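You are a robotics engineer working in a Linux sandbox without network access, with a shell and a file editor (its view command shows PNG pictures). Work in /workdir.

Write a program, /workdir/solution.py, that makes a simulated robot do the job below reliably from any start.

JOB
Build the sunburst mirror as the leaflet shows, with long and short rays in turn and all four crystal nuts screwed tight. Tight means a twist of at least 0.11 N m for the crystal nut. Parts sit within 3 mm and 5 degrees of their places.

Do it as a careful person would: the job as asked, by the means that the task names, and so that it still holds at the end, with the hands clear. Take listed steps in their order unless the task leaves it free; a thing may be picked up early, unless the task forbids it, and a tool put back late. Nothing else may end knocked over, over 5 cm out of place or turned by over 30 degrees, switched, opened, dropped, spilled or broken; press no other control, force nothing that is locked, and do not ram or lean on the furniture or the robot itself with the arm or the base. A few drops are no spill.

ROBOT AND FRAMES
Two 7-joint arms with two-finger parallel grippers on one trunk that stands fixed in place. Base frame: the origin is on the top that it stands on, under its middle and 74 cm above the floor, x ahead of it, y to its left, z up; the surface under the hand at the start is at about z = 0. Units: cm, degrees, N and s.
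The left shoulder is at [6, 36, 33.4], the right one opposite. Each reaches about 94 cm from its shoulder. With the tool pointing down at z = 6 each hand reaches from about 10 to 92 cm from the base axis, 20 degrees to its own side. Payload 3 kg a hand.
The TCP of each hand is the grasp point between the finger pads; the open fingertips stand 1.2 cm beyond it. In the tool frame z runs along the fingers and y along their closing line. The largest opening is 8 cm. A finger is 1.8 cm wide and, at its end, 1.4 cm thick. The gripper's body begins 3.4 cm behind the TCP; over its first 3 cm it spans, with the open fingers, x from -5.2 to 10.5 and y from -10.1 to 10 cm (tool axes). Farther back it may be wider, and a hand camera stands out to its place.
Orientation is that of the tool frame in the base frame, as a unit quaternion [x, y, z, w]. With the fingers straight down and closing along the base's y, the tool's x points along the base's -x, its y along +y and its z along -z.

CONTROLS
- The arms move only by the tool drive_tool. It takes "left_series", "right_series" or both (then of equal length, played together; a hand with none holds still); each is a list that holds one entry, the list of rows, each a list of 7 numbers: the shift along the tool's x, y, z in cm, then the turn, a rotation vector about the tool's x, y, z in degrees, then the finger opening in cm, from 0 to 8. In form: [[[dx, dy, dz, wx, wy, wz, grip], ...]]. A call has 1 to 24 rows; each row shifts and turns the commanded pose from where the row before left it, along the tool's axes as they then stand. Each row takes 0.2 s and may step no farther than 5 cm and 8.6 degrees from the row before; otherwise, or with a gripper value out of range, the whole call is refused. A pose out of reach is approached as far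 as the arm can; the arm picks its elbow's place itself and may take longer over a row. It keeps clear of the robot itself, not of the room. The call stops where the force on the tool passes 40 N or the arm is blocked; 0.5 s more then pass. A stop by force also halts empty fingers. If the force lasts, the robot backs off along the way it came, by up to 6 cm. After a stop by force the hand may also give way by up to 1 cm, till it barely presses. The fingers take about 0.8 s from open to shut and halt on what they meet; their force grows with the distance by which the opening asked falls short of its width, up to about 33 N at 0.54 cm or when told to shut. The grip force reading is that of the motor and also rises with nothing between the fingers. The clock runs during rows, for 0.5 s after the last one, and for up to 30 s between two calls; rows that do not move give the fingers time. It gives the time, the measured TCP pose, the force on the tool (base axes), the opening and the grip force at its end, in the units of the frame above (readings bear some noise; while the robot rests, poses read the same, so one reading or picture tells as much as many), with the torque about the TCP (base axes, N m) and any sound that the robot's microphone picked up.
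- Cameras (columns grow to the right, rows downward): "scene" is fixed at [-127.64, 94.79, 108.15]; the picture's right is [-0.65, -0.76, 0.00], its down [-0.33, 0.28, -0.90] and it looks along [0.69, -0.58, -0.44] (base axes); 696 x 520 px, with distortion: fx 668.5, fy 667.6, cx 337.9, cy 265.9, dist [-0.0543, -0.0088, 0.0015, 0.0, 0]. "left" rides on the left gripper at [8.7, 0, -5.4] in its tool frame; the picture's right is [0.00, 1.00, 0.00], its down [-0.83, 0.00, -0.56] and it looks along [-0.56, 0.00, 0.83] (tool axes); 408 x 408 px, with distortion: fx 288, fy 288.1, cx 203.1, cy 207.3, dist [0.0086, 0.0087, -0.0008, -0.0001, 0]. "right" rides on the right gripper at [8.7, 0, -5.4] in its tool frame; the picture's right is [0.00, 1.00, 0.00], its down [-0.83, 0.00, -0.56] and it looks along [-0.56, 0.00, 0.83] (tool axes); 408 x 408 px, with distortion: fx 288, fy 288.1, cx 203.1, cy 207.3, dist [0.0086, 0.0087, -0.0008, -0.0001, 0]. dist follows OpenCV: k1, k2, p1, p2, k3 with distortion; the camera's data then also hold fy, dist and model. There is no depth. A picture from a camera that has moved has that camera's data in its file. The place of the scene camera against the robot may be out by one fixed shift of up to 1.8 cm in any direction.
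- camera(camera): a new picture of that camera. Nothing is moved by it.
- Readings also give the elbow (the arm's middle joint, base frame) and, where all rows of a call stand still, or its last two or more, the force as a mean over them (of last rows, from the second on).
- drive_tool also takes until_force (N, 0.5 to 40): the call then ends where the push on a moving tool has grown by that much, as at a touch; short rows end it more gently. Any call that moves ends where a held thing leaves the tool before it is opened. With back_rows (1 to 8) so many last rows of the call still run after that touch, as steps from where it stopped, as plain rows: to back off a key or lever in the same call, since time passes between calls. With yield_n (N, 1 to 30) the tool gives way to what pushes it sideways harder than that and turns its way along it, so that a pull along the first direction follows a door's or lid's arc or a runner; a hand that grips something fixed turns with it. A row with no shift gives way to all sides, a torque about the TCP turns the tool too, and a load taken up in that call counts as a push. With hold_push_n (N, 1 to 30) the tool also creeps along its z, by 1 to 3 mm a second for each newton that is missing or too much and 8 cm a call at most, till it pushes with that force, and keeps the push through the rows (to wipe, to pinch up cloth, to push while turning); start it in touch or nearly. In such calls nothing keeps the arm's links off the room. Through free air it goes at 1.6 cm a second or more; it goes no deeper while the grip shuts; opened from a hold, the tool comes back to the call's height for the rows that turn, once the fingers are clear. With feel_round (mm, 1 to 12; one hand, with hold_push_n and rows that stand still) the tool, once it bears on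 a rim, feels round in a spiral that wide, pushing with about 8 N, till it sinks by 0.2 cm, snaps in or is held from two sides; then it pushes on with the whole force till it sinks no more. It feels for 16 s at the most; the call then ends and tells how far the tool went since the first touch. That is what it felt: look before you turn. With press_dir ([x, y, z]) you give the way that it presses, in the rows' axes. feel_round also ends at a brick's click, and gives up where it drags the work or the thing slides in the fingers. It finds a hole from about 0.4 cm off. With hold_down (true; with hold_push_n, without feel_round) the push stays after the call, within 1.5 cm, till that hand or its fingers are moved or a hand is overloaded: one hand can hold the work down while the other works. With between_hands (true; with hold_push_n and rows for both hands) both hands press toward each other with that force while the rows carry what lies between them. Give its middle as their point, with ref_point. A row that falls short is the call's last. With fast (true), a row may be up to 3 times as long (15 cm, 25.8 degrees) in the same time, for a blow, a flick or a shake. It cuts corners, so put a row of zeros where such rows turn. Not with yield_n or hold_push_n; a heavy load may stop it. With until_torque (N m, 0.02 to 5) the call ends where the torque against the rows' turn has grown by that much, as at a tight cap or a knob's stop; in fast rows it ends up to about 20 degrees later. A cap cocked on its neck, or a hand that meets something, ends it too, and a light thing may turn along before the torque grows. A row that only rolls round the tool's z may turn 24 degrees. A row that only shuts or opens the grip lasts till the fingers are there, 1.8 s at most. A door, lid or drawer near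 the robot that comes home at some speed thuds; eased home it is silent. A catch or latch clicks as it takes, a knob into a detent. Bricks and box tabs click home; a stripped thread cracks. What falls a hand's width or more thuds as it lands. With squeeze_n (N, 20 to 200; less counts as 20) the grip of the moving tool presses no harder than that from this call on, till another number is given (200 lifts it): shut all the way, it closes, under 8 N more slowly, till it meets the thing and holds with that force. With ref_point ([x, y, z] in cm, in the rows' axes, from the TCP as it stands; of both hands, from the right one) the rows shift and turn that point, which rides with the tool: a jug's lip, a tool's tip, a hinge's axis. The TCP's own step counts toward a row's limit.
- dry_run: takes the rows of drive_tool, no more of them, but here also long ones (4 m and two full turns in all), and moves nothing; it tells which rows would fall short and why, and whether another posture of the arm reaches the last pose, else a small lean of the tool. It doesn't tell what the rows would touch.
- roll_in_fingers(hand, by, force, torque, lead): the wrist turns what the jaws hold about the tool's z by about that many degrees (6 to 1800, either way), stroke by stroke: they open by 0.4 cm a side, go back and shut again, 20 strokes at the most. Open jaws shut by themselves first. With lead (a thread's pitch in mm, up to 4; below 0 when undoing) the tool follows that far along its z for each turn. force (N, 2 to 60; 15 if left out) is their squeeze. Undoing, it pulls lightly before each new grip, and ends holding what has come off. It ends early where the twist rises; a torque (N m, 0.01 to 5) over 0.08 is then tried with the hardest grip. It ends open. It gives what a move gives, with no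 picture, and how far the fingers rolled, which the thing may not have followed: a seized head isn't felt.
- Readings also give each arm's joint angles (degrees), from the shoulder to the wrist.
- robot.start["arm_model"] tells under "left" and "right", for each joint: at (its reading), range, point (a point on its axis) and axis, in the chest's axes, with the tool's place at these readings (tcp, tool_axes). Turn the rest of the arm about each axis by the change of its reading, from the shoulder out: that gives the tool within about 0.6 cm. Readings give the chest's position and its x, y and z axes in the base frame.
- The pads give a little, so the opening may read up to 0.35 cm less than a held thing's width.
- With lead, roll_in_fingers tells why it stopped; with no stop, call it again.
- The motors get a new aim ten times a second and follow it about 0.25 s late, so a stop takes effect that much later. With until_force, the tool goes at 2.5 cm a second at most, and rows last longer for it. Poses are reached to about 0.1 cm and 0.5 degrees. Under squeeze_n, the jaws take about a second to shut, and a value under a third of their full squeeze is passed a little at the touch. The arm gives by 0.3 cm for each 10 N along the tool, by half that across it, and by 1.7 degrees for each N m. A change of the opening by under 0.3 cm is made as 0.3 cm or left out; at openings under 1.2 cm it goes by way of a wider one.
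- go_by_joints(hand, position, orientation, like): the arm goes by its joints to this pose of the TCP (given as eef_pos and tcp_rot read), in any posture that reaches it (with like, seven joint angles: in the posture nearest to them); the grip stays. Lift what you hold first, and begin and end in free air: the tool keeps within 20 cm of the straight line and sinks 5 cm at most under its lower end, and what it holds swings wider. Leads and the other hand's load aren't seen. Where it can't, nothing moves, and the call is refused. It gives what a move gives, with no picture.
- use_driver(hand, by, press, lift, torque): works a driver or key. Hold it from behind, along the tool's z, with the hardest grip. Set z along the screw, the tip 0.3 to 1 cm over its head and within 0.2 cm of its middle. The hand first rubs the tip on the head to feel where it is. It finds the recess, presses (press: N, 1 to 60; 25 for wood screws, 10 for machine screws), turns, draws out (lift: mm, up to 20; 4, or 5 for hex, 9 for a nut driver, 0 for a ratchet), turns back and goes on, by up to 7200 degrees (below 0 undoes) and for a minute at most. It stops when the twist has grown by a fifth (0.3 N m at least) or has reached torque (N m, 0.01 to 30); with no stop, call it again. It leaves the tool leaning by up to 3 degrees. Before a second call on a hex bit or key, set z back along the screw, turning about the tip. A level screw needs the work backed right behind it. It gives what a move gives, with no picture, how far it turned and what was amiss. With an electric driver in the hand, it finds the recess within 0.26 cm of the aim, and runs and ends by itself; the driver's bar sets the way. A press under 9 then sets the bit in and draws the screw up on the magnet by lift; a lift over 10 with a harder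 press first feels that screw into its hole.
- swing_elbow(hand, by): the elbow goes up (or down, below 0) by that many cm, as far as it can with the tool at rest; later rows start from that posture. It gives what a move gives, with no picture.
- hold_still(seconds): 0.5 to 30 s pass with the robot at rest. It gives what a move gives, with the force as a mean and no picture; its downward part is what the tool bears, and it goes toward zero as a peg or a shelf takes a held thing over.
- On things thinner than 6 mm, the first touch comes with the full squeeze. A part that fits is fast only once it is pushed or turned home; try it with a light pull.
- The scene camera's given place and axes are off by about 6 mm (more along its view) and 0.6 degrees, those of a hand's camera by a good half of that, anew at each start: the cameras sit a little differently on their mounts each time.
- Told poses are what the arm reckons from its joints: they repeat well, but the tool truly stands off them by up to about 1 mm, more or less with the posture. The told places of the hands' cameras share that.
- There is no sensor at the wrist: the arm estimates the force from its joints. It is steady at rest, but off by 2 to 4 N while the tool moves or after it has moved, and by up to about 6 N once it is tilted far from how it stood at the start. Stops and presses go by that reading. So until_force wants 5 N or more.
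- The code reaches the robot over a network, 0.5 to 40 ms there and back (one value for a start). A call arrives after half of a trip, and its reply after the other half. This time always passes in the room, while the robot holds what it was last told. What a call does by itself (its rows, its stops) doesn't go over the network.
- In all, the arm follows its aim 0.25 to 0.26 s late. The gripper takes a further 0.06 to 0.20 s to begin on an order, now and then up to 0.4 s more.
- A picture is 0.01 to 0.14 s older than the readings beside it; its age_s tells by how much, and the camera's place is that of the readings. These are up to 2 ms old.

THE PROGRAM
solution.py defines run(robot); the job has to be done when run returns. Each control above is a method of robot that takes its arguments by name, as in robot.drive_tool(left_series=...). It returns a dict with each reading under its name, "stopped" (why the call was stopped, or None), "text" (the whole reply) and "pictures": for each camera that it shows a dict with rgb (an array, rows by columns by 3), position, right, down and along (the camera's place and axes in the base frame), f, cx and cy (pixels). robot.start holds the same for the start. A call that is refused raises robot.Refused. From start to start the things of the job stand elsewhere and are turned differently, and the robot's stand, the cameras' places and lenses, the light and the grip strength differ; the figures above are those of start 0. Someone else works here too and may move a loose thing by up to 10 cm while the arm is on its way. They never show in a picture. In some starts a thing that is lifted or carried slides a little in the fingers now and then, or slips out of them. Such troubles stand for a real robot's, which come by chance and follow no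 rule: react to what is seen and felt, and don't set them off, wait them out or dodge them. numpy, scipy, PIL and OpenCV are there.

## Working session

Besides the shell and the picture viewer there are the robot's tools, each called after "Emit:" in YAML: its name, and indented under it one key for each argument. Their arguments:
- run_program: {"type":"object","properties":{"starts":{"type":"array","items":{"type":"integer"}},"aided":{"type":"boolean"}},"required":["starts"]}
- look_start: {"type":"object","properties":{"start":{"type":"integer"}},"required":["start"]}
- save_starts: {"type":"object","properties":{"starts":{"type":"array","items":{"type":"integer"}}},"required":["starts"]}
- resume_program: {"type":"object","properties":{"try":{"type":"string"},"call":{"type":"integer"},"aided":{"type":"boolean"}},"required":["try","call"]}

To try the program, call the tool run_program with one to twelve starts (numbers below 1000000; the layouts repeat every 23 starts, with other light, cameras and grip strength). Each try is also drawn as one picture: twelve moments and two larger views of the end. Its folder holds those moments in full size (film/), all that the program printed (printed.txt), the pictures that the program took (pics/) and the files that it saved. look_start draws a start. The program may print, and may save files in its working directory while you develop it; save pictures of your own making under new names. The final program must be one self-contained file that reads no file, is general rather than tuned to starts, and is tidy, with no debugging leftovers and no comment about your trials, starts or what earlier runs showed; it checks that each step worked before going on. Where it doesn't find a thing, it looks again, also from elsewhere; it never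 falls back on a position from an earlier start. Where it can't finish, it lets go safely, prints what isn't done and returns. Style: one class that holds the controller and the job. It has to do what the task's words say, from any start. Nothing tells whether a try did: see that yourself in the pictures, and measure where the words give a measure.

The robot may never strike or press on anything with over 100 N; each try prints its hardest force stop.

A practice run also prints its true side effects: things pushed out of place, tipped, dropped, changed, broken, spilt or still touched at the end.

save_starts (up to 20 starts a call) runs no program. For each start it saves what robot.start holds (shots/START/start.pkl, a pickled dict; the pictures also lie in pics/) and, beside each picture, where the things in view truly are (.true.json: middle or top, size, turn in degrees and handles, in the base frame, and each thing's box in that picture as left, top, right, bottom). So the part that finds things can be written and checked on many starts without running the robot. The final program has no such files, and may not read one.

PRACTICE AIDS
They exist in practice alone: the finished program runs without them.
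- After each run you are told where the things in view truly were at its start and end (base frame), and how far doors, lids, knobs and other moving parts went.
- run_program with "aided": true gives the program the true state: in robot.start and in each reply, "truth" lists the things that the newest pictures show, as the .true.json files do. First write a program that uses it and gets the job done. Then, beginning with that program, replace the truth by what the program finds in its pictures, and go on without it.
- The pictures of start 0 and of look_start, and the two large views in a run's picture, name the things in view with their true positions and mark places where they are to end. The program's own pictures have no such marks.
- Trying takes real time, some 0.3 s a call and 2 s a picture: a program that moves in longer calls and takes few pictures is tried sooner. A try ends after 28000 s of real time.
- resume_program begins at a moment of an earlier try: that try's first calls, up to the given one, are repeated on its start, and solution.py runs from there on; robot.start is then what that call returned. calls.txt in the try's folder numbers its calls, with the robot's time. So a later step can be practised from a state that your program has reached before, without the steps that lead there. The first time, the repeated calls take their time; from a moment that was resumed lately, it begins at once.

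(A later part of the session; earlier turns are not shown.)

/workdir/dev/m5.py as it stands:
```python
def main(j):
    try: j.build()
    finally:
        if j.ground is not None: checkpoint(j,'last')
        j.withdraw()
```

```bash
cd /workdir && sed -n 401,760p src/f_job.py
```

```text
        heights = self.obstacles()
        goals = (from_polar(self.arm, radius + beyond, bearing, height, turn, pitch)
                 for beyond, pitch in itertools.product((5, -1, 11, -7, 17), (25, 10, 35)))
        if not self.approach((True, goal) for goal in goals if self.is_free([goal], heights, 8)):
            return None
        self.set_fingers(8)
        return self.look()

    def turn_to(self, place):
        """If a spot lies far round the arm's base, go there high up, which spares the elbow, and look around."""
        bearing = np.clip(polar(self.arm, place)[1], -78, 78)
        if (abs(bearing - polar(self.arm, self.hand)[1]) > 40 or abs(self.joints[2]) > 45) and self.rise():
            self.set_fingers(8)
            self.swing_round(36, bearing, 31, 0, 27)
            self.call("hold_still", seconds=0.5)
            self.take_stock([self.look()])

    def search_around(self, place):
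        """Look for missing parts around a spot. True if none is missing any more."""
        views = []
        for height, turn in ((22, 0), (22, 40), (22, -40)):
            view = self.look_down_on(place, height, turn)
            if view is not None:
                views.append(view)
                self.track_disc(view)
                self.take_stock([view])
                if self.all_known():
                    return True
        if views:
            self.take_strays(views, place)
        return self.all_known()

    def search(self, place):
        """Look around a spot, and then all over the table, for parts that are not where they were thought to be."""
        if self.search_around(place):
            return
        self.find_disc()
        for twist in (0, 40, -40):
            if not self.all_known() and self.rise():
                self.take_stock(self.sweep(twist))
            if self.all_known() or self.search_around(place if twist else self.disc.pose):
                return
        raise RuntimeError(f"a {next(filter(self.missing, KIT))} was not found")

    def track(self, view, part):
        """Measure a loose part that should be close to its known pose. False if it isn't there."""
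        if part.stray:
            fit = fit_stray([view], part.kind, part.pose)
        else:
            starts = find_rays(view, part.kind) if part.kind in GEM_AT else find_round(view, part.kind)
            starts = [pose(*start[:3, 3], yaw_of(start if part.kind in GEM_AT else part.pose))
                      for start in starts if distance(start, part.pose) < 1.5]
            fit = max((fit_rough(view, part.kind, start) for start in starts + [part.pose]), key=lambda fit: fit.quality)
        if fit.quality < (0.6 if part.stray else 0.7):
            return False
        period, yaw = TURN_PERIOD.get(part.kind, 360), yaw_of(part.pose)
        part.pose = fit.pose if part.stray else pose(*fit.pose[:2, 3], 0, yaw + wrap(yaw_of(fit.pose) - yaw, period))
        if part.kind in GEM_AT:
            part.rolled = roll_of(view, part)
            part.stray |= part.rolled != 0
        return True

    def in_front(self, *kinds):
        """Bodies of the held part and of the fitted ones of some kinds."""
        if self.held:
            self.held.pose = self.hand @ self.held.grip
        return placed_solids([part for part in self.assembly() if part.kind in kinds] + [self.held] * bool(self.held))

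    def track_disc(self, view):
        """Measure the disc where it should be. False if it isn't there or can't be seen."""
        studs = placed_solids([self.disc])[2:]
        riders = [("stud", [stud_at(angle) for angle in STUD_ANGLES], self.in_front("mirror", "nut"))]
        if any(part and part.kind == "mirror" for part in self.fitted + [self.held]):
            riders += [(kind, [part.seat for part in self.fitted if part.kind == kind],
                        self.in_front("mirror", "bezel", "nut") + studs) for kind in GEM_AT]
        fit = first_good(fit_edges([view], "disc", levelled(self.disc.pose) @ pose(*shift), (0.3, 0.3, 0.06, 0.1, 0.1, 1.0),
                                   (7, 4, 3, 2, 2), self.in_front(*KIT) + studs, riders)
                         for shift in [(0, 0), *ring(0.4, 0, 6)])
        if fit.quality < 0.6 or fit.count < 40:
            return False
        self.disc.pose = fit.pose
        return True

    def find_disc(self):
        """Look for the disc around its last known place."""
        known = self.disc.pose
        for height, turn in ((22, 0), (30, 30), (30, -30), (38, 0)):
            view = self.look_down_on(known, height, turn)
            for place in find_round(view, "disc") if view else []:
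                self.disc.pose = orient_disc(view, pose(*place[:2, 3], 0, yaw_of(known)), self.fitted)
                if self.track_disc(view):
                    return self.take_stock([view])
                self.disc.pose = known
        raise RuntimeError("the backing disc was lost from sight")

    def calibrate_close(self):
        """Calibrate the camera on the bare disc, from all sides that the arm can reach."""
        views, bearing = [], polar(self.arm, self.disc.pose)[1]
        for yaw, z in ((0, 18), (-70, 9), (0, 6), (70, 9), (150, 7)):
            side = pose(*self.disc.pose[:2, 3], 0, bearing + self.arm.sense * yaw)
            goals = [side @ pose(ahead + z * np.tan(np.radians(pitch)), 0, z, 0, pitch) for ahead in (0, 4, 8)
                     for pitch in ((28, 35) if z > 10 else (0, 12, 24))]
            heights = self.obstacles()
            if self.approach(((True, goal) for goal in goals if self.is_free([goal], heights, 8)), 8):
                views.append(self.look())
        fit = calibrate(views, self.disc.pose, self.mount) if len(views) > 1 else None
        if fit is None or fit.quality < 0.85:
            return False
        self.mount, self.disc.pose = fit.mount, levelled(fit.pose)
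        return True

    # -------------------------------------------------------------- handling

    def free_grasps(self, part, heights):
        """Ways to hold a part that nothing hinders, the handiest first, as (cost, the hand's pose in its frame).

        For a stray part it has to do if the fingers get near enough to feel their way down.
        """
        wrist = polar(self.arm, self.hand)[3]
        options = [(cost + 40 * short + 0.05 * abs(polar(self.arm, part.pose @ grasp)[3] - wrist / 3), short, grasp)
                   for cost, grasp in grasps(part.kind) for short in ((0, 0.5, 1.0, 1.6) if part.stray else [0])]
        for cost, short, grasp in sorted(options, key=lambda option: option[0]):
            path = [part.pose @ grasp @ pose(z=height) for height in np.linspace(short, HOVER, 6)]
            if (not short or tilt_of(grasp) < 25) and self.is_free(path, heights, APPROACH_OPENING[part.kind]):
                yield cost, grasp

    def grasp_cost(self, kind, place, heights):
        return next(self.free_grasps(new_part(kind, place), heights), (NO_GRASP,))[0]

    def recognise(self, part):
        """Measure the loose part below the hand. False if it has moved and has to be approached anew."""
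        before, view = part.pose, self.look()
        if not self.track(view, part):
            self.dismiss(part)
            return False
        return is_near(before, part.pose, 1.5, 25)

    def relocate(self, part):
        self.loose = without(self.loose, part)
        self.search(part.pose)

    def dismiss(self, part):
        """Look anew for a part that was not as it seemed."""
        self.mirages.append(part)
        self.relocate(part)

    def pick(self, part):
        """Take a loose part and lift it. False if it isn't in the hand."""
        self.turn_to(part.pose)
        if not any(part is other for other in self.loose):
            if not self.all_known():
                self.search(part.pose)
            return False
        options = ((grasp, part.pose @ grasp @ pose(z=HOVER), part.pose @ grasp)
                   for _, grasp in self.free_grasps(part, self.obstacles([part])))
        grasp = self.approach(options, APPROACH_OPENING[part.kind])
        if grasp is None and not self.free_up(part):
            if self.strikes(part) > 1:
                raise RuntimeError(f"a {part.kind} lies where it can't be reached")
            self.dismiss(part)
        if grasp is None or not self.recognise(part) or part.rolled and self.roll_over(part):
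            return False
        goal = part.pose @ grasp
        if not self.close_on(part, goal):
            self.missed += [goal @ pose(z=HOVER)] * part.stray
            self.move(goal @ pose(z=HOVER))
            self.dismiss(part)
            return False
        self.loose = without(self.loose, part)
        self.held, part.width = part, self.width
        part.grip = np.linalg.solve(self.hand, part.pose)
        pitch = Rotation.from_matrix(grasp[:3, :3]).as_euler("ZYX", degrees=True)[1]
        if part.kind in GEM_AT:
            part.grip = pose(*part.grip[:3, 3] * [1, 0, 1], pitch=-pitch)
        elif part.kind == "lying nut" and pitch > RIGHTING[0] - 1:
            crystal = carry(part.grip, [0, 0, NUT_FLAT]) * [1, 0, 1]
            part.kind, part.stray = "nut", False
            part.grip = pose(*crystal, pitch=-RIGHTING[1]) @ pose(z=-NUT_MIDDLE, yaw=22.5)
        else:
            part.grip[:3, :3], part.grip[1, 3] = grasp[:3, :3].T, np.linalg.inv(grasp)[1, 3]
        self.move(self.hand @ pose(z=(3 if part.stray else CARRY) / goal[2, 2]), 1.2)
        return self.still_held()

    def close_on(self, part, goal):
        """Go down to a pose and shut the fingers. If they find no such part there, they open again."""
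        if not self.move(goal @ pose(z=3.2 if part.stray else 2.2)):
            return False
        if not self.lower(goal):
            if not part.stray or not is_near(self.hand, goal, 1.2, 5):
                return False
            self.move(raised(self.hand, 0.1))
        self.set_fingers(0)
        if abs(self.width - HELD_WIDTH[part.kind]) < 0.33:
            return True
        self.set_fingers(APPROACH_OPENING[part.kind])
        return False

    def roll_over(self, ray):
        """Roll a ray that lies the wrong way up by a quarter turn, with a fingertip. False if there is no room."""
        stops = [levelled(ray.pose) @ pose(RAY_GRIP, ray.rolled * side, tips + 1.2)
                 for side, tips in ((0, HOVER), (0, 0.5), (0.25, 0.5), (1.0, 1.3), (2.0, 1.5), (2.0, HOVER))]
        if (ray.pose[2, 3] > 0.4 or not self.is_free(through(*stops), self.obstacles([ray]), self.opening)
                or not self.approach([(True, *stops)])):
            return False
        self.move(raised(stops[1], 1.5))
        self.drive(through(self.hand, *stops[1:-1], step=0.1), 0.25, until_force=10.0)
        self.move(raised(self.hand, HOVER))
        self.relocate(ray)
        return True

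    def still_held(self):
        """Whether the part is still between the fingers. If not, it is looked for."""
        if not self.slipped:
            return True
        self.held, place = None, self.hand @ self.held.grip
        self.move(raised(self.hand, 4), 2.0)
        self.search(place)
        return False

    def keep_out(self):
        """The cells of the map that the disc needs: its way to the work spot and the room around that."""
        points, start = map_points()[..., :2], self.disc.pose[:2, 3]
        way = self.spot[:2, 3] - start
        along = np.clip((points - start) @ way / max(way @ way, 1e-6), 0, 1)
        reach = WORK_ROOM if self.fitted else PLATE_RADIUS + 2.5
        return ((np.linalg.norm(points - start - along[..., None] * way, axis=-1) < reach)
                | (np.linalg.norm(points - self.spot[:2, 3], axis=-1) < WORK_ROOM))

    def parking_places(self, shun):
        """Free poses on the table for the held part from which it is easy to take again, the nearest first."""
        part, heights, here = self.held, self.obstacles(), self.hand
        room, roomy = room_around((heights > 0) | self.keep_out() | shun), grown(heights, 0.75)
        beneath = levelled(np.linalg.inv(levelled(np.linalg.inv(part.grip))))
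        hemmed, options = np.maximum(12 - room_around(self.ground > 5), 0), []
        for radius, bearing, turn in itertools.product(range(34, 70, 2), range(-100, 101, 2), range(-50, 51, 25)):
            hand = from_polar(self.arm, radius, bearing, 0, turn)
            options.append((distance(hand, here) + 0.5 * distance(hand, self.spot) + 0.05 * abs(turn)
                            + 2 * hemmed[map_cells(hand[:3, 3])], hand))
        offered = []
        for _, hand in sorted(options, key=lambda option: option[0]):
            place = hand @ beneath
            goal = place @ np.linalg.inv(part.grip)
            if (room[map_cells(carry(place, underside(part.kind)))].min() > (4.0 if part.rolled else 2.0)
                    and all(distance(place, other) > 4 for other in offered)
                    and self.is_free([goal, raised(goal, HOVER)], roomy, APPROACH_OPENING[part.kind])
                    and self.grasp_cost(part.kind, place, roomy) < 10):
                offered.append(place)
                yield place

    def park(self, shun=False):
        """Put the held part down on a free spot of the table."""
        part = self.held
        place = self.approach((place, *(raised(place, height) @ np.linalg.inv(part.grip) for height in (CARRY, 0, 9)))
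                              for place in self.parking_places(shun))
        if not self.still_held():
            return
        if place is None:
            raise RuntimeError(f"there is no room to put down a {part.kind}")
        if not part.rolled and self.measure_held(self.look()):
            self.move(raised(place, CARRY) @ np.linalg.inv(part.grip))
        self.lower(raised(place, -0.03) @ np.linalg.inv(part.grip), 0.25)
        if self.still_held():
            part.pose, part.stray = place, part.rolled != 0 or part.kind == "lying nut"
            self.loose.append(part)
            self.release()

    def release(self):
        kind, self.held = self.held.kind, None
        self.set_fingers(APPROACH_OPENING[kind])
        self.move(raised(self.hand, HOVER - 1), 2.5)

    def measure_held(self, view):
        """Measure how the part sits in the fingers, where it may have slid. False if it can't be made out."""
        part = self.held
        guesses = [(0, 0.06, 1), (0, 0.3, 1), (0, 0.1, 6), (0.4, 0.3, 3), (-0.4, 0.3, 3)]
        if part.kind.endswith("nut"):
            guesses = [(shift, 0.04, 0.5) for shift in (0, 0.3, -0.3)]
        fit = first_good(fit_edges([view], part.kind, view.hand @ pose(x=shift) @ part.grip, (0.3, 0.3, slid, tipped, tipped, 2),
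                                   (10, 6, 4, 2.5, 2)) for shift, slid, tipped in guesses)
        if fit.quality < 0.6:
            return False
        part.grip = np.linalg.solve(view.hand, fit.pose)
        return True

    def free_up(self, part, *waiting):
        """For a part that can't be gripped, move a neighbour away or draw the part out. False if neither helps."""
        neighbours = [other for other in without(self.loose, part) if runs_into(footprint(part), other, 3)]
        if self.effort(part) >= NO_GRASP and any(self.free_grasps(part, self.obstacles([part] + neighbours))):
            if self.clear_away(neighbours, footprint(part), part, *waiting):
                return True
        plans = sorted(itertools.islice(self.drags(part), 10 if part.kind in GEM_AT else 0), key=lambda plan: len(plan[3]))
        for touch, shift, swept, blockers in plans[:3] if waiting else plans:
            if self.clear_away(blockers, swept, part, *waiting) if blockers else self.draw_out(part, touch, shift):
                return True
        return not waiting and any(self.draw_out(part, touch, shift) for touch, shift, _, _ in plans)

    def clear_away(self, parts, points, *waiting):
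        """Take a step toward moving parts away from some points. False if that can't be done."""
        if len(without(parts, *waiting)) < len(parts):
            return False
        part = min(parts, key=self.effort)
        if self.effort(part) >= NO_GRASP:
            return self.free_up(part, *waiting)
        zone = np.zeros(MAP_SHAPE)
        zone[map_cells(points[points[:, 2] < 4])] = 1
        if self.pick(part):
            self.park(grown(zone, 3) > 0)
        return True

    def fingertip_touches(self, ray, heights):
        """Poses of the shut hand that can draw a ray along, the best first, as (pose, whether it only pulls).

        The fingertip presses on the ray's top; that of a steeply leaning hand does better behind an edge.
        """
        tops = [(x, 0, RAY_TOP - 0.4) for x in (2.3, 3.6, 0.9, -0.6)]
        hooks = (GEM_AT[ray.kind] - 1.6, 0, 0.65), (3.0, -2.4, 0.45), (RAY_END + 0.85, 0, 0.7), (3.0, 2.4, 0.45)
        touches = []
        for pitch, turn in itertools.product((10, -10, 22, -20, 32, 42, 50), (0, -20, 20, -40, 40, -65, 65)):
            yaw = polar(self.arm, ray.pose @ pose(x=3))[1] + turn
            askew = wrap(yaw - yaw_of(ray.pose), 90)
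            spots = [(8 * abs(top[0] - 2.3) + 60 * (pitch > 32), top, False) for top in tops]
            spots += [(0.5 * abs(askew), hooks[round((yaw - yaw_of(ray.pose)) / 90) % 4], True)] * (pitch >= 32)
            for cost, spot, pulls in spots:
                touch = pose(*carry(ray.pose, spot), yaw, pitch) @ pose(-0.9 * np.sign(pitch), 0, 1.2)
                if (self.is_free([touch @ pose(z=height) for height in np.linspace(0.4, HOVER, 6)], heights, 0)
                        and not self.was_missed(touch @ pose(z=HOVER))):
                    touches.append((cost + abs(pitch) + 0.15 * abs(turn), touch, pulls))
        return [option[1:] for option in sorted(touches, key=lambda option: option[0])]

    def drags(self, ray):
        """Ways to draw a ray to where it is easy to grip, or else away from the arm's base, the shortest first.

        Each is the touch, the shift, the points that ray and hand pass, and the loose parts in their way.
        """
        fixed, others = self.obstacles(self.loose), without(self.loose, ray)
        touches, roomy, options = self.fingertip_touches(ray, fixed)[:12], grown(fixed, 0.75), []
        for angle, length in itertools.product(range(0, 360, 15), range(4, 26, 3)):
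            shift = pose(*carry(pose(yaw=angle), [length, 0, 0]))
            swept = np.vstack([footprint(ray) + shift[:3, 3] * done / length for done in np.arange(2, length + 0.1, 0.5)])
            if (fixed[map_cells(swept)] < swept[:, 2] + 0.3).all():
                options.append((length + 20 * sum(runs_into(swept, part, 1.0) for part in others), shift, swept))
        options.sort(key=lambda option: option[0])
        for helps in (lambda place: self.grasp_cost(ray.kind, place, roomy) < 28,
                      lambda place: distance(ray.pose, self.arm.base) + 3.5 < distance(place, self.arm.base) < 26):
            for _, shift, swept in (option for option in options[:80] if touches and helps(option[1] @ ray.pose)):
                plans = []
                for touch, pulls in touches:
                    if pulls and levelled(touch)[:3, 0] @ shift[:3, 3] < 0.85 * np.linalg.norm(shift[:3, 3]):
                        continue
                    path = through(touch @ pose(z=HOVER), touch, shift @ touch, shift @ touch @ pose(z=HOVER))
                    points = np.vstack([swept] + [carry(place, hand_points(0)) for place in path])
                    plans.append(([part for part in others if runs_into(points, part, 0.8)], touch, path, points))
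                for blockers, touch, path, points in sorted(plans, key=lambda plan: len(plan[0])):
                    if self.is_free(path, fixed, 0):
                        yield touch, shift, points, blockers
                        break

    def draw_out(self, ray, touch, shift):
        """Draw a ray along with a fingertip. False if the arm can't get there."""
        if not self.approach([(True, touch @ pose(z=HOVER), touch, shift @ touch)], 0):
```

```bash
cd /workdir && sed -n 761,1064p src/f_job.py
```

```text
            return False
        self.missed.append(touch @ pose(z=HOVER))
        touch = np.linalg.solve(ray.pose, touch)
        if self.recognise(ray):
            touch = ray.pose @ touch
            self.move(raised(touch, 1.3), 2.0)
            pressed = not self.lower(touch, 0.25)
            start = raised(self.hand, -0.25 * pressed)
            self.move(start)
            self.move(shift @ start, 1.0, until_force=20.0)
            ray.pose = pose(*(self.hand - touch)[:2, 3]) @ ray.pose
            self.move(raised(self.hand, HOVER))
            self.relocate(ray)
        return True

    # -------------------------------------------------------------- the disc

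    def in_the_way(self):
        zone = self.keep_out()
        return [part for part in self.loose if zone[map_cells(footprint(part))].any()]

    def suits(self, place, room, slack=0.0):
        return (WORK_RADIUS[0] - slack <= distance(place, self.arm.base) <= WORK_RADIUS[1] + slack
                and room[map_cells(place[:3, 3])] >= WORK_ROOM - slack)

    def choose_spot(self, room):
        """The spot with room for the whole sunburst that takes the least clearing and sliding."""
        start, best = self.disc.pose, (np.inf, None)
        least = min(room[map_cells(start[:3, 3])] - 0.5, WORK_ROOM - 2 if self.fitted else PLATE_RADIUS + 1)
        points = [footprint(part) for part in self.loose]
        for radius, bearing in itertools.product(np.arange(*WORK_RADIUS, 1.5), range(-90, 91, 2)):
            spot = levelled(from_polar(self.arm, radius + 0.5, bearing, 0))
            way = np.linspace(start[:3, 3], spot[:3, 3], 20)
            if self.suits(spot, room) and room[map_cells(way)].min() >= least:
                gaps = [np.linalg.norm(corners[:, None] - way, axis=-1).min(0) for corners in points]
                cost = (sum(gap[-1] < WORK_ROOM or gap.min() < PLATE_RADIUS + 2.5 for gap in gaps)
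                        + 0.05 * distance(start, spot) - 0.3 * min(room[map_cells(spot[:3, 3])], WORK_ROOM + 2))
                best = min(best, (cost, spot), key=lambda option: option[0])
        if best[1] is None:
            raise RuntimeError("there is no room to build the mirror")
        return best[1]

    def slide_disc(self):
        """Pull the disc by a leading stud toward the work spot, with a finger squarely behind the stud."""
        way = self.spot[:3, 3] - levelled(self.disc.pose)[:3, 3]
        heading, heights, options = way / np.linalg.norm(way), self.obstacles(self.assembly()), []
        trailed = 1 - np.exp(-np.linalg.norm(way) / 20)
        for angle, pitch, side, askew in itertools.product(STUD_ANGLES, (0, 12, 22, 32), (90, -90), range(-60, 61, 15)):
            stud = self.disc.pose @ stud_at(angle)
            lever = (stud[:3, 3] - self.disc.pose[:3, 3]) / STUD_CIRCLE
            lead = lever @ heading
            lever = (1 - trailed) * lever + trailed * heading
            end = self.spot[:3, 3] + STUD_CIRCLE * lever / np.linalg.norm(lever)
            yaw = np.degrees(np.arctan2(way[1], way[0])) + side + askew
            grasp, goal = (pose(*point[:2], STUD_TOP + 0.15, yaw, pitch) for point in (stud[:3, 3], end))
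            if lead > 0:
                options.append((abs(askew) + 0.5 * pitch - 60 * lead + 0.1 * abs(polar(self.arm, grasp)[3]),
                                angle, grasp, goal))
        chosen = self.approach((((angle, grasp, goal), grasp @ pose(z=HOVER), grasp, goal)
                                for _, angle, grasp, goal in sorted(options, key=lambda option: option[0])
                                if self.is_free(straight(goal, grasp) + [grasp @ pose(z=HOVER)], heights, 2.0)),
                               APPROACH_OPENING["disc"])
        if chosen is None:
            raise RuntimeError("the disc can't be slid to where there is room")
        if not self.track_disc(self.look()):
            return
        angle, grasp, goal = chosen
        grasp[:2, 3] = (self.disc.pose @ stud_at(angle))[:2, 3]
        if self.move(grasp @ pose(z=2)) and self.lower(grasp):
            self.set_fingers(0)
            if self.width > 0.2:
                arrived = self.move(raised(goal, 0.1), 0.8, until_force=16.0)
                self.disc.pose = pose(*(self.hand - grasp)[:2, 3]) @ self.disc.pose
                if not arrived:
                    self.ground[map_cells(self.disc.pose[:3, 3] + heading * (PLATE_RADIUS + 1))] = 1
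            self.set_fingers(APPROACH_OPENING["disc"])
        self.move(self.hand @ pose(z=HOVER))

    def place_disc(self):
        """See to it that the disc stands within reach, with room for its rays."""
        for _ in range(40):
            room = room_around(self.ground > 0)
            if not self.all_known():
                self.search(self.hand)
            if self.suits(self.disc.pose, room, 1.3):
                self.spot = levelled(self.disc.pose)
            elif self.spot is None or not self.suits(self.spot, room):
                self.spot = self.choose_spot(room)
            blockers = self.in_the_way()
            if blockers:
                if self.pick(min(blockers, key=self.effort)):
                    self.park()
            elif distance(self.spot, self.disc.pose) > 0.01:
                self.slide_disc()
                self.find_disc()
            else:
                return
        raise RuntimeError("no room could be made for the mirror")

    def effort(self, part):
        """How awkward it is to fetch a loose part."""
        return next(self.free_grasps(part, self.obstacles([part])), (NO_GRASP,))[0] + 0.2 * distance(part.pose, self.hand)

    # -------------------------------------------------------------- building

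    def free_seats(self):
        """The free seats for the held part that the hand has room at, the handiest first."""
        part, heights = self.held, self.obstacles(self.assembly())
        wrist, options = polar(self.arm, self.hand)[3], []
        for seat in seats(part.kind):
            goal = self.above(seat, 0)
            if any(other.kind == part.kind and distance(other.seat, seat) < 1 for other in self.fitted):
                continue
            if part.kind == "mirror" and min(distance(goal, self.disc.pose @ stud_at(a)) for a in STUD_ANGLES) < 3.6:
                continue
            if self.is_free([goal, raised(goal, 4)], heights, APPROACH_OPENING[part.kind]):
                options.append((abs(polar(self.arm, goal)[3] - wrist / 2), seat))
        return [seat for _, seat in sorted(options, key=lambda option: option[0])]

    def above(self, seat, height):
        """The hand's pose that holds its part so high above a seat."""
        return raised(self.disc.pose @ seat, height) @ np.linalg.inv(self.held.grip)

    def line_up(self, seat, height, tolerance):
        """Steer the held part by sight until it stands right above its seat. False if that fails."""
        for _ in range(4):
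            view = self.look()
            if not (self.measure_held(view) and self.track_disc(view)):
                return False
            miss = offset(raised(self.disc.pose @ seat, height), self.hand @ self.held.grip)
            if np.linalg.norm(miss[:2]) < tolerance and abs(miss[2]) < 0.3 and np.linalg.norm(miss[3:]) < 1.5:
                return True
            self.move(self.above(seat, height), 1.5)
            tolerance += 0.05
        return False

    def sink(self, seat):
        """Lower the lined-up part onto its seat, feeling for the way in if it hangs. False if it doesn't get there."""
        part = self.held
        rest, slack = THREAD_LENGTH if part.kind == "nut" else 0, SEAT_SLACK[part.kind]

        def is_down():
            return offset(self.disc.pose @ seat, self.hand @ part.grip)[2] - rest < slack

        stops = [self.above(seat, rest - 0.08)]
        if part.kind in GEM_AT:
            stops[:0] = self.above(seat @ HUB_CLEARANCE, 1.1), self.above(seat, 0.95)
        self.drive(through(self.hand, *stops, step=0.08), 0.17, until_force=7.0)
        if not (is_down() or self.slipped):
            self.drive([self.hand], rests=4, hold_push_n=6.0, feel_round=2.5,
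                       press_dir=(-(self.hand @ HAND_TO_TOOL)[2, :3]).tolist())
            slack += 0.03
        return is_down() and not self.slipped and (part.kind == "nut" or self.is_seated(self.look(), part.kind, seat))

    def turn_nut(self, nut, turns):
        """Turn the nut between the fingers, by some turns at the most. True as soon as it holds the twist."""
        station = self.hand
        for _ in range(turns):
            self.call("roll_in_fingers", hand=self.side, by=360.0, force=15.0, torque=TWIST, lead=10 * THREAD_PITCH)
            self.opening = APPROACH_OPENING["nut"]
            nut.turned += abs(self.reading["fingers rolled"])
            if self.reading["stopped"]:
                return "twist" in self.reading["stopped"]
            self.move(pose(*station[:2, 3], self.nut_station(nut)[2, 3], yaw_of(self.hand)))
        return False

    def nut_station(self, nut):
        """Where the hand stands to turn a nut on its stud, with the fingertips above the bezel."""
        return raised(self.disc.pose @ nut.seat, NUT_GRIP + max(0.1, THREAD_LENGTH - THREAD_PITCH * nut.turned / 360))

    def tighten(self, nut):
        """Turn a nut until it holds the twist. True if it did so without having moved."""
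        bearing, heights = polar(self.arm, self.nut_station(nut))[1], self.obstacles(self.assembly())
        goals = [pose(*self.nut_station(nut)[:3, 3], bearing + self.arm.sense * turn) for turn in (0, 45, -45, 90)]
        if not self.approach(((True, raised(goal, 3), goal) for goal in goals
                              if self.is_free([goal], heights, APPROACH_OPENING["nut"])), APPROACH_OPENING["nut"]):
            return False
        if not self.track_disc(self.look()):
            self.find_disc()
            return False
        goal, before = pose(*self.nut_station(nut)[:3, 3], yaw_of(self.hand)), nut.turned
        holds = self.move(raised(goal, 2.5)) and self.lower(goal) and self.turn_nut(nut, 3)
        self.move(raised(self.hand, 3), 2.5)
        return holds and nut.turned - before < 40

    def tighten_nuts(self):
        """Go over the nuts crosswise until all four, one after the other, hold the twist without moving."""
        nuts = sorted((part for part in self.fitted if part.kind == "nut"), key=lambda nut: yaw_of(nut.seat))
        in_a_row = 0
        for nut in [nuts[index] for index in (0, 2, 1, 3)] * 6:
            in_a_row = in_a_row + 1 if self.tighten(nut) else 0
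            if in_a_row == len(nuts):
                return
        raise RuntimeError("the nuts would not get tight")

    def put_in(self):
        """Put the held part on its seat and check that it sits there."""
        part = self.held
        if not holds_well(part):
            return self.park()
        if part.kind in GEM_AT:
            outsides, high, close, aside = (2.5, 0), 1.8, 1.55, HUB_CLEARANCE
        else:
            outsides, high = (0,), STUD_TOP + 1.0 - seats(part.kind)[0][2, 3]
            close, aside = high - 0.55, np.eye(4)
        entries = [(seat, seat @ pose(x=outside)) for seat in self.free_seats() for outside in outsides]
        chosen = self.approach(((seat, entry), self.above(entry, high), self.above(seat, 0), self.above(seat, HOVER))
                               for seat, entry in entries)
        if not self.still_held():
            return
        if chosen is None:
            return self.park()
        seat, entry = chosen
        if self.line_up(entry, high, 0.4):
            for _ in range(2):
                self.move(self.above(seat @ aside, close), 1.5)
                if self.slipped or not self.line_up(seat @ aside, close, 0.12):
                    break
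                if self.sink(seat):
                    part.seat, part.turned = seat, 0
                    self.fitted.append(part)
                    if part.kind == "nut":
                        self.turn_nut(part, LOOSE_TURNS)
                    self.release()
                    return self.check_seated(part)
            if not self.slipped:
                self.move(raised(self.hand, high + 1 - offset(self.disc.pose @ seat, self.hand @ part.grip)[2]), 1.0)
        if self.still_held():
            self.park()
        self.find_disc()

    def is_seated(self, view, kind, seat):
        """Whether a picture shows a part on its seat."""
        hub = carry(self.disc.pose, prism(((HUB_RADIUS, 0), (HUB_RADIUS, HUB_TOP))))
        fit = fit_edges([view], kind, self.disc.pose @ seat, (0.3, 0.3, 0.03, 0.2, 0.2, 3), (7, 4, 2.5, 2),
                        [hub] if kind in GEM_AT else ())
        return fit.quality > 0.55 and distance(fit.pose, self.disc.pose @ seat) < 0.27

    def check_seated(self, part):
        view = self.look()
        if not (self.track_disc(view) and self.is_seated(view, part.kind, part.seat)):
            self.inspect([part])

    def inspect(self, parts):
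        """Look at fitted parts from above. Those that aren't on their seats count as loose again, and are looked for."""
        for height, turn in ((18, 0), (18, 40), (18, -40), (24, 0)):
            view = self.look_down_on(self.disc.pose, height, turn)
            if view is not None and self.track_disc(view):
                parts = [part for part in parts if not self.is_seated(view, part.kind, part.seat)]
            else:
                self.find_disc()
            if not parts:
                return True
        self.fitted = without(self.fitted, *parts)
        self.search(self.disc.pose)
        return False

    def add(self, kind):
        """Take a step toward bringing a part of a kind to its place. Stray parts are cleared up first."""
        if kind in GEM_AT:
            self.place_disc()
        if not self.all_known():
            self.search(self.hand)
        parts = [part for part in self.loose if part.stray] or [part for part in self.loose if part.kind == kind]
        if self.pick(min(parts, key=self.effort)):
            self.put_in()

    def lacking(self):
        """The kinds of parts that are still to be put in, in the leaflet's order."""
        return [kind for kind, count in KIT.items() if sum(part.kind == kind for part in self.fitted) < count]

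    def build(self):
        self.choose_arm()
        self.survey()
        self.calibrate_close()
        self.place_disc()
        self.calibrate_close()
        in_vain = 0
        while self.lacking():
            kind, count = self.lacking()[0], len(self.fitted)
            if in_vain > 20:
                raise RuntimeError(f"a {kind} would not go in")
            if kind != "mirror" or self.inspect(self.fitted):
                self.add(kind)
            in_vain = 0 if len(self.fitted) > count else in_vain + 1
        self.tighten_nuts()

    def withdraw(self):
        """Put down what the hand still holds, and lift it clear."""
        if self.held:
            self.lower(raised(self.hand, -self.hand[2, 3]))
            self.release()
        if self.ground is not None:
            self.rise()


def run(robot):
    builder = SunburstBuilder(robot)
    try:
        builder.build()
    except (RuntimeError, robot.Refused) as trouble:
        undone = [f"{kind} fitting" for kind in builder.lacking()] + ["nut tightening"]
        print(f"Stopped because {trouble}. Not done: {', '.join(undone)}.")
    builder.withdraw()
```

```bash
cd /workdir && cat L.sh ev.py dev/inject.py dev/mk6.py build.py; cat dev/main*.py 2>/dev/null | head -30; ls dev; ./L.sh 021_start44 150 260 190
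```

```text
#!/bin/bash
# L.sh RUN t0 t1 [width]
sed -E 's/ +/ /g; s/-0\. /0 /g; s/ 0\. / 0 /g' runs/$1/dev.log | awk -v a=$2 -v b=$3 '$1+0>=a&&$1+0<=b' | cut -c1-${4:-190}
"""short event list of a run: only the unusual things"""
import sys,re
for r in sys.argv[1:]:
    print('==',r);out=[]
    for l in open(f'runs/{r}/dev.log'):
        l=re.sub(' +',' ',l.strip());t=l.split(' ')[0]
        m=re.match(r'[\d.]+ (<?\w+)(.*)',l)
        if m and m[1] in('park','search','draw_out','slide_disc','find_disc','survey','rise','free_up','add','tighten','turn_over'):
            out.append(m[1][:5]+('' if m[1]!='add' else m[2][1])+'@%d'%float(t))
        elif m and m[1][0]=='<' and m[2].startswith(' False') and m[1] not in('<pick','<line_up'): out.append('!'+m[1][1:8])
        elif 'passed its limit' in l: out.append('F'+re.search(r'limit at (\d+)',l)[1])
        elif 'blocked' in l: out.append('BLK')
    print(re.sub(r'(add\w@\d+ )(?:add\w@\d+ )+(add\w@\d+)',r'\1.. \2',' '.join(out)))
def setup(j):
    global roll_of
    key=tuple(round(float(x),2) for x in j.robot.start['pictures']['scene']['position'])
    if key not in MODES: return
    seed,mode=MODES[key];rng=np.random.default_rng(seed);say('MODE',mode);print('MODE',mode)
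    chance={'rays':lambda k:.45*(k in GEM_AT),'late':lambda k:.6*(k not in GEM_AT),'all':lambda k:.25,'flip':lambda k:0}[mode]
    if mode=='late':
        j.lacking=lambda:[k for k,n in dict(KIT,**{'long ray':3,'short ray':3}).items() if sum(p.kind==k for p in j.fitted)<n]
    if mode=='rays':
        j.lacking=lambda:[k for k,n in {'long ray':6,'short ray':6}.items() if sum(p.kind==k for p in j.fitted)<n];j.tighten_nuts=lambda:None
    if mode=='flip':
        j.lacking=lambda:[k for k,n in {'long ray':4,'short ray':4}.items() if sum(p.kind==k for p in j.fitted)<n];j.tighten_nuts=lambda:None
        true_roll=roll_of;left={'long ray':[1,0,0,1,2,0,0,0],'short ray':[1,0,0,1,2,0,0,0]}
        def roll_of(view,ray):
            r=true_roll(view,ray);say('roll',r)
            q=left[ray.kind]
            free=j.is_free([levelled(ray.pose)@pose(3.05,y,1.7) for y in(-2,0,2)],j.obstacles([ray]),2.4)
            if q and j.fitted and free:
                if q[0]==1 and r==0: q.pop(0);say('FLIP');return 1
                if q[0]==2 and r: q.pop(0);say('FLIP2');return -r
                if q[0]==0 and r==0: q.pop(0)
            return r
    follow=j.follow;budget=[7]
    def dropping(path):
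        if not j.held or j.held.stray or budget[0]<=0 or len(path)<6 or tilt_of(j.held.grip)>25 or rng.uniform()>chance(j.held.kind)*(1 if DEPTH[0] and sys._getframe(2).f_code.co_name=='put_in' else .15): return follow(path)
        budget[0]-=1
        k=int(len(path)*(rng.uniform(.2,1) if rng.uniform()<.4 else rng.uniform(.8,1)))
        if not j.drive(path[:max(1,k-4)],2.5,rests=0): return False
        say('DROP',j.held.kind,P(j.hand@j.held.grip))
        j.opening=min(8.,j.width+.5);held,j.held=j.held,None
        j.drive(path[max(1,k-4):k+3],2.5,rests=0);j.move(raised(j.hand,2.5));j.set_fingers(0);j.held=held
        return False
    j.follow=dropping
"""mk6.py START:mode ... -> dev/m6.py with drop injection on these (saved) starts"""
import sys,pickle
modes={}
for a in sys.argv[1:]:
    s,m=a.split(':');st=pickle.load(open(f'shots/{s}/start.pkl','rb'))
    modes[tuple(round(float(x),2) for x in st['pictures']['scene']['position'])]=(int(s),m)
open('dev/m6.py','w').write('MODES=%r\n'%modes+open('dev/inject.py').read()+open('dev/m5.py').read().replace('def main(j):','def main(j):\n    setup(j)'))
import sys,glob,base64,zlib
s=''.join(open(f).read() for f in sorted(glob.glob('src/[a-z]_*.py')))
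if len(sys.argv)>1:
    s+='\n\nimport base64,zlib\nRESUME=%s\n'%('zlib.decompress(base64.b64decode(%r))'%base64.b64encode(zlib.compress(open(sys.argv[2],'rb').read())) if len(sys.argv)>2 else None)
    s+="TRACED='survey search find_disc calibrate_close recognise free_up clear_away pick park draw_out slide_disc choose_spot put_in line_up add rise check_seated turn_nut tighten turn_to roll_over dismiss close_on search_around take_strays inspect measure_held sink'.split()\n"
    s+=open('dev/wrap.py').read()+open('dev/%s.py'%sys.argv[1]).read()
open('solution.py','w').write(s);compile(s,'solution.py','exec')
ba.py
c1.py
e1.py
e2.py
e3.py
e4.py
geo.py
geo2.py
geo3.py
inject.py
m1.py
m2.py
m3.py
m4.py
m5.py
m6.py
mk6.py
mv.py
nutv.py
off.py
p1.py
pres.py
refit.py
reg.py
show.py
sim.py
stat.py
stray.py
t1.py
t2.py
t3.py
t4.py
t5.py
vis0.py
vw.py
wrap.py
xlib.py
zoom.py
 150.9 .100 drive 2 (45.17,-13.53,21.98 y-91.6 t10.2) w8.00 F [1.3, 0.8, -0.9] T 0.02 q [ 26 11 99 -32] 
 150.9 look v28
 150.9 fit disc q0.00 n0 d [ 0 0. 0 0. 0 -0.] (26.45,18.12,0.00 y8.8 t0.0) 
 150.9 fit disc q0.00 n0 d [ 0 0. 0 0. 0 -0.] (26.85,18.18,0.00 y8.8 t0.0) 
 150.9 fit disc q0.00 n0 d [ 0 0. 0 0. 0 -0.] (26.60,18.49,0.00 y8.8 t0.0) 
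 150.9 fit disc q0.00 n0 d [ 0 0. 0 0. 0 -0.] (26.20,18.43,0.00 y8.8 t0.0) 
 150.9 fit disc q0.00 n0 d [ 0 0. 0 0. 0 -0.] (26.06,18.06,0.00 y8.8 t0.0) 
 150.9 fit disc q0.00 n0 d [ 0 0. 0 0. 0 -0.] (26.31,17.75,0.00 y8.8 t0.0) 
 150.9 fit disc q0.00 n0 d [ 0 0. 0 0. 0 -0.] (26.71,17.81,0.00 y8.8 t0.0) 
 150.9 take_strays [v26 v27 v28] (40.74,-17.94,0.00 y0.0 t0.0)
 150.9 fit mirror q0.92 n507 d [-0.03 0.04 0.16 0.41 0.28 5.09] (40.71,-17.90,0.16 y5.1 t0.5) 
 150.9 fit mirror q0.43 n510 d [-0.03 -0.03 -0.18 1.26 -1.78 0.27] (42.34,-18.47,-0.18 y0.2 t2.2) 
 150.9 fit mirror q0.44 n504 d [ 0.1 0.11 -0.08 1.06 -0.64 2.81] (40.85,-19.46,-0.08 y2.8 t1.2) 
 150.9 fit mirror q0.41 n502 d [ 0.09 -0.14 -0.1 0.34 -1.87 0 ] (40.83,-16.46,2.35 y-0.0 t1.9) 
 150.9 fit mirror q0.32 n496 d [ 0.01 -0.09 -0.28 0.83 -1.53 -1.69] (39.13,-18.28,0.77 y-1.7 t1.7) 
 150.9 fit mirror q0.31 n495 d [-0.03 -0.09 0.06 -0.21 -1.02 -0.06] (42.34,-16.90,2.51 y-0.1 t1.0) 
 150.9 fit mirror q0.33 n497 d [-0.04 -0.07 -0.09 2.02 2.49 -2.15] (39.08,-16.63,2.36 y-2.1 t3.2) 
 150.9 fit mirror q0.29 n497 d [-0.03 0.08 -0.02 2.12 0.37 0 ] (42.34,-19.99,-0.02 y0.0 t2.1) 
 150.9 <recognise False cpu4
 150.9 <pick False cpu4
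 150.9 pick mirror(40.71,-17.90,0.16 y5.1 t0.5)
 150.9 turn_to (40.71,-17.90,0.16 y5.1 t0.5)
 155.3 .102 drive 2 (45.18,-13.53,21.98 y-91.6 t10.2) w1.38 F [1.4, 0.7, -0.8] T 0.01 q [ 26 11 99 -32] 
 157.0 .103 drive 5 (36.56,-18.39,8.08 y-85.2 t0.7) w1.38 F [1.2, 0.1, 0.1] T 0.06 q [ 35 12 110 -18] 
 157.0 recognise mirror(40.71,-17.90,0.16 y5.1 t0.5)
 157.0 look v29
 157.0 fit mirror q0.92 n143 d [ 0.05 -0.07 -0.04 -0.2 -0.54 0 ] (40.77,-17.97,0.12 y5.1 t0.4) 
 157.0 <recognise True cpu0
 157.0 close_on mirror(40.77,-17.97,0.12 y5.1 t0.4) (36.58,-18.34,1.95 y-84.9 t0.4)
 158.1 .105 drive 2 (36.56,-18.38,5.19 y-84.8 t0.7) w1.38 F [0.5, 0.3, 0.3] T 0.06 q [ 38 10 110 -16] 
 160.7 .106 drive 10 (36.56,-18.37,1.89 y-84.8 t0.5) w1.38 F [0.7, -0.2, 1.4] T 0.05 q [ 42 9 108 -16] 
 161.8 .107 drive 2 (36.61,-18.35,1.91 y-84.8 t0.1) w0.35 F [1.1, -0.5, 0.1] T 0.04 q [ 42 10 108 -16] 
 163.2 .108 drive 4 (36.60,-18.33,4.92 y-84.8 t0.1) w0.35 F [1.2, 0.5, -0.3] T -0.13 q [ 38 11 109 -16] 
 163.2 park
 167.4 .109 drive 13 (22.48,-30.03,2.75 y-125.7 t0.4) w0.34 F [1.5, -0.9, -0.4] T 0.06 q [ 50 18 93 -37] 
 167.4 look v30
 167.4 measure_held v30
 167.4 fit mirror q0.98 n58 d [-0.04 -0.12 0.03 -0.05 -0.37 0 ] (25.80,-32.55,1.01 y-35.7 t0.7) 
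 168.6 .111 drive 2 (22.58,-29.90,2.77 y-126.1 t0.7) w0.34 F [1.1, 0.4, -0.8] T 0.02 q [ 50 19 93 -38] 
 170.3 .112 drive 6 (22.60,-29.95,1.91 y-126.1 t0.3) w0.35 F [0.3, -1.0, 3.0] T -0.07 q [ 51 18 93 -37] 
 171.9 .113 drive 2 (22.60,-29.94,1.91 y-126.1 t0.4) w1.46 F [0.7, 0.5, -0.2] T -0.09 q [ 51 18 93 -37] 
 173.2 .114 drive 4 (22.65,-29.86,6.76 y-126.1 t0.3) w1.46 F [1.1, 0.4, -0.1] T -0.06 q [ 46 20 95 -38] 
 173.2 pick long ray(27.69,-0.58,0.00 y-90.1 t0.0)
 173.2 turn_to (27.69,-0.58,0.00 y-90.1 t0.0)
 174.5 .115 drive 2 (22.65,-29.87,6.76 y-126.1 t0.3) w2.45 F [1.1, 0.4, -0.2] T -0.05 q [ 46 20 95 -38] 
 176.7 .116 drive 8 (27.57,-3.63,7.54 y-90.0 t0.3) w2.45 F [1.7, -0.2, -0.3] T -0.02 q [ 16 16 146 -20] 
 176.7 recognise long ray(27.69,-0.58,0.00 y-90.1 t0.0)
 176.7 look v31
 176.7 fit long ray q0.87 n75 d [ 0.06 -0.1 0 0. 0 0.74] (27.78,-0.70,0.00 y-90.8 t0.0) 
 176.7 fit long ray q1.00 n75 d [-0.04 0 0 0. 0 0.03] (27.78,-0.74,0.00 y-90.7 t0.0) 
 176.7 fit long ray q0.75 n75 d [ 0.04 0.09 0 0 0 -0.64] (27.78,-0.62,0.00 y-90.8 t0.0) 
 176.7 fit long ray q1.00 n75 d [-0.04 0 0 0. 0 0.08] (27.78,-0.74,0.00 y-90.7 t0.0) 
 176.7 <recognise True cpu0
 176.7 close_on long ray(27.78,-0.74,0.00 y-90.7 t0.0) (27.74,-3.79,1.50 y-90.7 t0.0)
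 178.0 .118 drive 2 (27.76,-3.79,3.62 y-90.6 t0.5) w2.45 F [1.1, 0.2, -0.7] T -0.03 q [ 23 12 144 -16] 
 179.9 .119 drive 7 (27.82,-3.84,1.55 y-90.6 t0.1) w2.45 F [1.8, 0.3, -0.1] T 0.09 q [ 26 9 143 -14] 
 181.0 .120 drive 2 (27.78,-3.79,1.54 y-91.1 t0.1) w1.30 F [1.2, 0.7, -0.1] T 0.09 q [ 26 9 143 -15] 
 182.0 .121 drive 2 (27.78,-3.77,2.53 y-91.1 t0.1) w1.30 F [0.6, -0.8, -0.5] T -0.15 q [ 24 10 143 -15] 
 182.0 park
 188.4 .122 drive 24 (41.78,34.67,11.03 y-13.2 t0.4) w1.30 F [0.6, -0.8, -0.2] T -0.05 q [ -3 -6 164 -10] 
 191.6 .123 drive 13 (34.58,54.06,2.63 y32.0 t0.3) w1.30 F [0.2, 0.3, -0.4] T 0.03 q [ 16 -2 163 -23] 
 191.6 look v32
 191.6 measure_held v32
 191.6 fit long ray q0.90 n48 d [ 0.09 0.01 0.01 0.02 -0.08 -0.4 ] (32.07,52.49,1.09 y31.7 t0.3) 
 192.7 .125 drive 2 (34.77,53.97,2.51 y32.3 t0.3) w1.30 F [0.9, -0.7, -0.4] T 0.05 q [ 16 -4 162 -22] 
 194.4 .126 drive 6 (34.81,54.03,1.55 y32.9 t0.4) w1.30 F [0.5, 0.6, 2.2] T 0.08 q [ 19 1 161 -23] 
 196.0 .127 drive 2 (34.83,54.00,1.43 y32.9 t0.4) w2.40 F [1.4, -0.1, 0.0] T -0.02 q [ 19 1 161 -23] 
 197.3 .128 drive 4 (34.79,53.93,6.47 y32.8 t0.4) w2.40 F [-0.5, -1.0, -0.5] T -0.11 q [ 6 -20 165 -11] 
 197.3 pick short ray(44.62,3.14,0.00 y-65.9 t0.0)
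 197.3 turn_to (44.62,3.14,0.00 y-65.9 t0.0)
 197.3 rise
 200.0 .129 drive 9 (44.41,59.81,32.96 y31.7 t20.4) w2.40 F [0.7, -0.4, -0.6] T -0.09 q [ -4 -28 121 2] 
 201.5 .130 drive 2 (44.42,59.80,32.95 y31.7 t20.4) w8.00 F [0.6, -0.3, -0.6] T -0.08 q [ -4 -28 121 2] 
 203.6 .131 go_by (33.35,12.63,30.94 y-40.4 t27.1) w8.00 F [0.0, -0.9, -0.1] T 0.1 q [-14 2 135 0] 
 204.7 .132 hold_ (33.40,12.67,30.95 y-40.3 t27.0) w8.00 F [-0.1, -0.8, -0.2] T 0.08 q [-14 2 135 0] 
 204.7 look v33
 206.4 .134 drive 2 (33.40,12.68,30.94 y-40.3 t27.0) w2.43 F [-0.1, -0.8, -0.1] T 0.09 q [-14 2 135 0] 
 208.9 .135 drive 9 (45.84,0.28,7.55 y-65.8 t0.4) w2.43 F [1.1, 0.4, -0.3] T 0.06 q [ 24 4 130 -22] 
 208.9 recognise short ray(44.62,3.14,0.00 y-65.9 t0.0)
 208.9 look v34
 208.9 fit short ray q0.99 n75 d [ 0.01 -0.03 0 0. 0 0.97] (44.70,3.12,0.00 y-66.5 t0.0) 
 208.9 fit short ray q0.99 n75 d [ 0.01 0 0. 0 0 0.01] (44.70,3.12,0.00 y-66.5 t0.0) 
 208.9 fit short ray q0.97 n75 d [ 0.03 0.06 0 0. 0 -0.64] (44.69,3.13,0.00 y-66.5 t0.0) 
 208.9 fit short ray q0.99 n75 d [ 0.02 0 0. 0 0 -0.02] (44.70,3.12,0.00 y-66.5 t0.0) 
 208.9 <recognise True cpu0
 208.9 close_on short ray(44.70,3.12,0.00 y-66.5 t0.0) (45.91,0.32,1.50 y-66.5 t0.0)
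 210.0 .137 drive 2 (45.95,0.31,3.72 y-66.7 t0.2) w2.43 F [1.3, -1.0, 0.4] T -0.01 q [ 29 3 129 -22] 
 212.0 .138 drive 7 (45.93,0.37,1.54 y-66.7 t0.3) w2.43 F [1.4, -0.2, 1.1] T 0.16 q [ 33 3 127 -22] 
 213.1 .139 drive 2 (45.93,0.37,1.55 y-66.7 t0.3) w1.30 F [1.4, -0.1, 1.3] T 0.16 q [ 33 3 127 -22] 
 214.1 .140 drive 2 (45.95,0.35,2.51 y-66.7 t0.3) w1.30 F [1.2, 0.5, -0.6] T -0.17 q [ 31 3 128 -22] 
 214.1 park
 220.6 .141 drive 24 (41.73,38.18,5.20 y6.9 t0.1) w1.30 F [1.3, -1.1, 0.5] T -0.1 q [ 11 -10 162 -7] 
 225.3 .142 drive 21 (43.44,65.58,2.43 y63.2 t0.3) w1.30 F [0.7, 0.0, 0.6] T -0.03 q [ 28 -19 138 1] 
 226.3 .143 drive 2 (43.86,65.54,2.58 y63.2 t0.3) w1.30 F [1.3, -0.2, 0.6] T -0.01 q [ 28 -20 137 3] 
 226.3 look v35
 226.3 measure_held v35
 226.3 fit short ray q0.86 n44 d [ 0.08 0.04 0.01 -0.06 -0.25 -0.66] (42.50,62.95,1.02 y62.5 t0.5) 
 227.4 .145 drive 2 (43.87,65.53,2.57 y63.8 t0.4) w1.30 F [1.2, -1.1, -0.1] T 0.02 q [ 28 -20 137 3] 
 229.1 .146 drive 6 (43.79,65.52,1.53 y63.8 t0.5) w1.30 F [0.6, -0.6, -0.1] T 0.06 q [ 30 -19 137 2] 
 230.3 .147 drive 2 (43.79,65.52,1.53 y63.8 t0.4) w2.40 F [0.6, -0.6, 0.0] T 0.06 q [ 30 -19 137 2] 
 231.6 .148 drive 4 (43.75,65.52,6.51 y63.8 t0.5) w2.40 F [1.6, 0.0, -0.2] T -0.13 q [ 22 -26 139 8] 
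 231.6 slide_disc
 233.2 .149 drive 2 (43.76,65.52,6.51 y63.8 t0.5) w2.00 F [1.6, -0.1, -0.2] T -0.13 q [ 22 -26 139 8] 
 238.4 .150 drive 20 (28.59,12.92,9.74 y31.5 t0.2) w2.00 F [0.9, -0.6, -0.4] T -0.02 q [ -4 6 170 76] 
 238.4 look v36
 238.4 fit disc q0.98 n249 d [ 0.05 0.05 0.04 0.1 0.02 -0.03] (26.49,18.17,0.04 y8.8 t0.1) 
 239.5 .152 drive 2 (28.83,12.96,5.52 y31.9 t0.0) w2.00 F [1.1, 0.2, 0.4] T 0.07 q [ 7 3 168 81] 
 241.3 .153 drive 6 (28.75,12.92,3.63 y31.9 t0.0) w2.00 F [1.0, 0.2, 0.5] T 0.1 q [ 12 0 167 82] 
 242.6 .154 drive 2 (28.76,12.91,3.64 y31.6 t0.1) w0.42 F [2.3, -1.0, 0.3] T 0.07 q [ 12 0 167 82] 
 243.8 .155 drive 24 (29.09,12.47,3.55 y31.6 t0.1) w0.43 F [3.0, -2.9, 0.5] T -0.08 q [ 13 1 166 82] stopped in row 2 (left hand): the force on the tool changed by as much as was asked; the 
 245.1 .156 drive 2 (29.02,12.57,3.65 y31.6 t0.1) w2.03 F [-0.5, 0.0, -0.5] T 0.04 q [ 12 1 166 82] 
 246.3 .157 drive 3 (28.94,12.62,9.69 y31.6 t0.1) w2.03 F [0.5, -0.2, 0.6] T -0.22 q [ -4 8 169 76] 
 246.3 find_disc
 249.1 .158 drive 11 (30.55,14.29,22.01 y-41.1 t25.1) w2.03 F [0.6, -0.3, 0.4] T -0.07 q [-13 -3 149 1] 
 250.7 .159 drive 2 (30.55,14.29,21.99 y-41.1 t25.1) w8.00 F [0.6, -0.2, 0.4] T -0.07 q [-13 -3 149 1] 
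 250.7 look v37
 250.7 fit disc q0.93 n329 d [0 0 0.01 -0.01 -0.01 0.68] (26.67,17.60,0.01 y9.6 t0.0) 
 250.7 choose_spot arr
 250.7 CHECKPOINT last 160
 250.7 rise
 253.1 .161 drive 6 (39.71,6.21,32.99 y-41.8 t19.9) w8.00 F [0.7, -0.5, -0.5] T -0.1 q [ -4 -2 121 0] 
 253.1 Traceback (most recent call last):
 253.1 CHECKPOINT end 161
```

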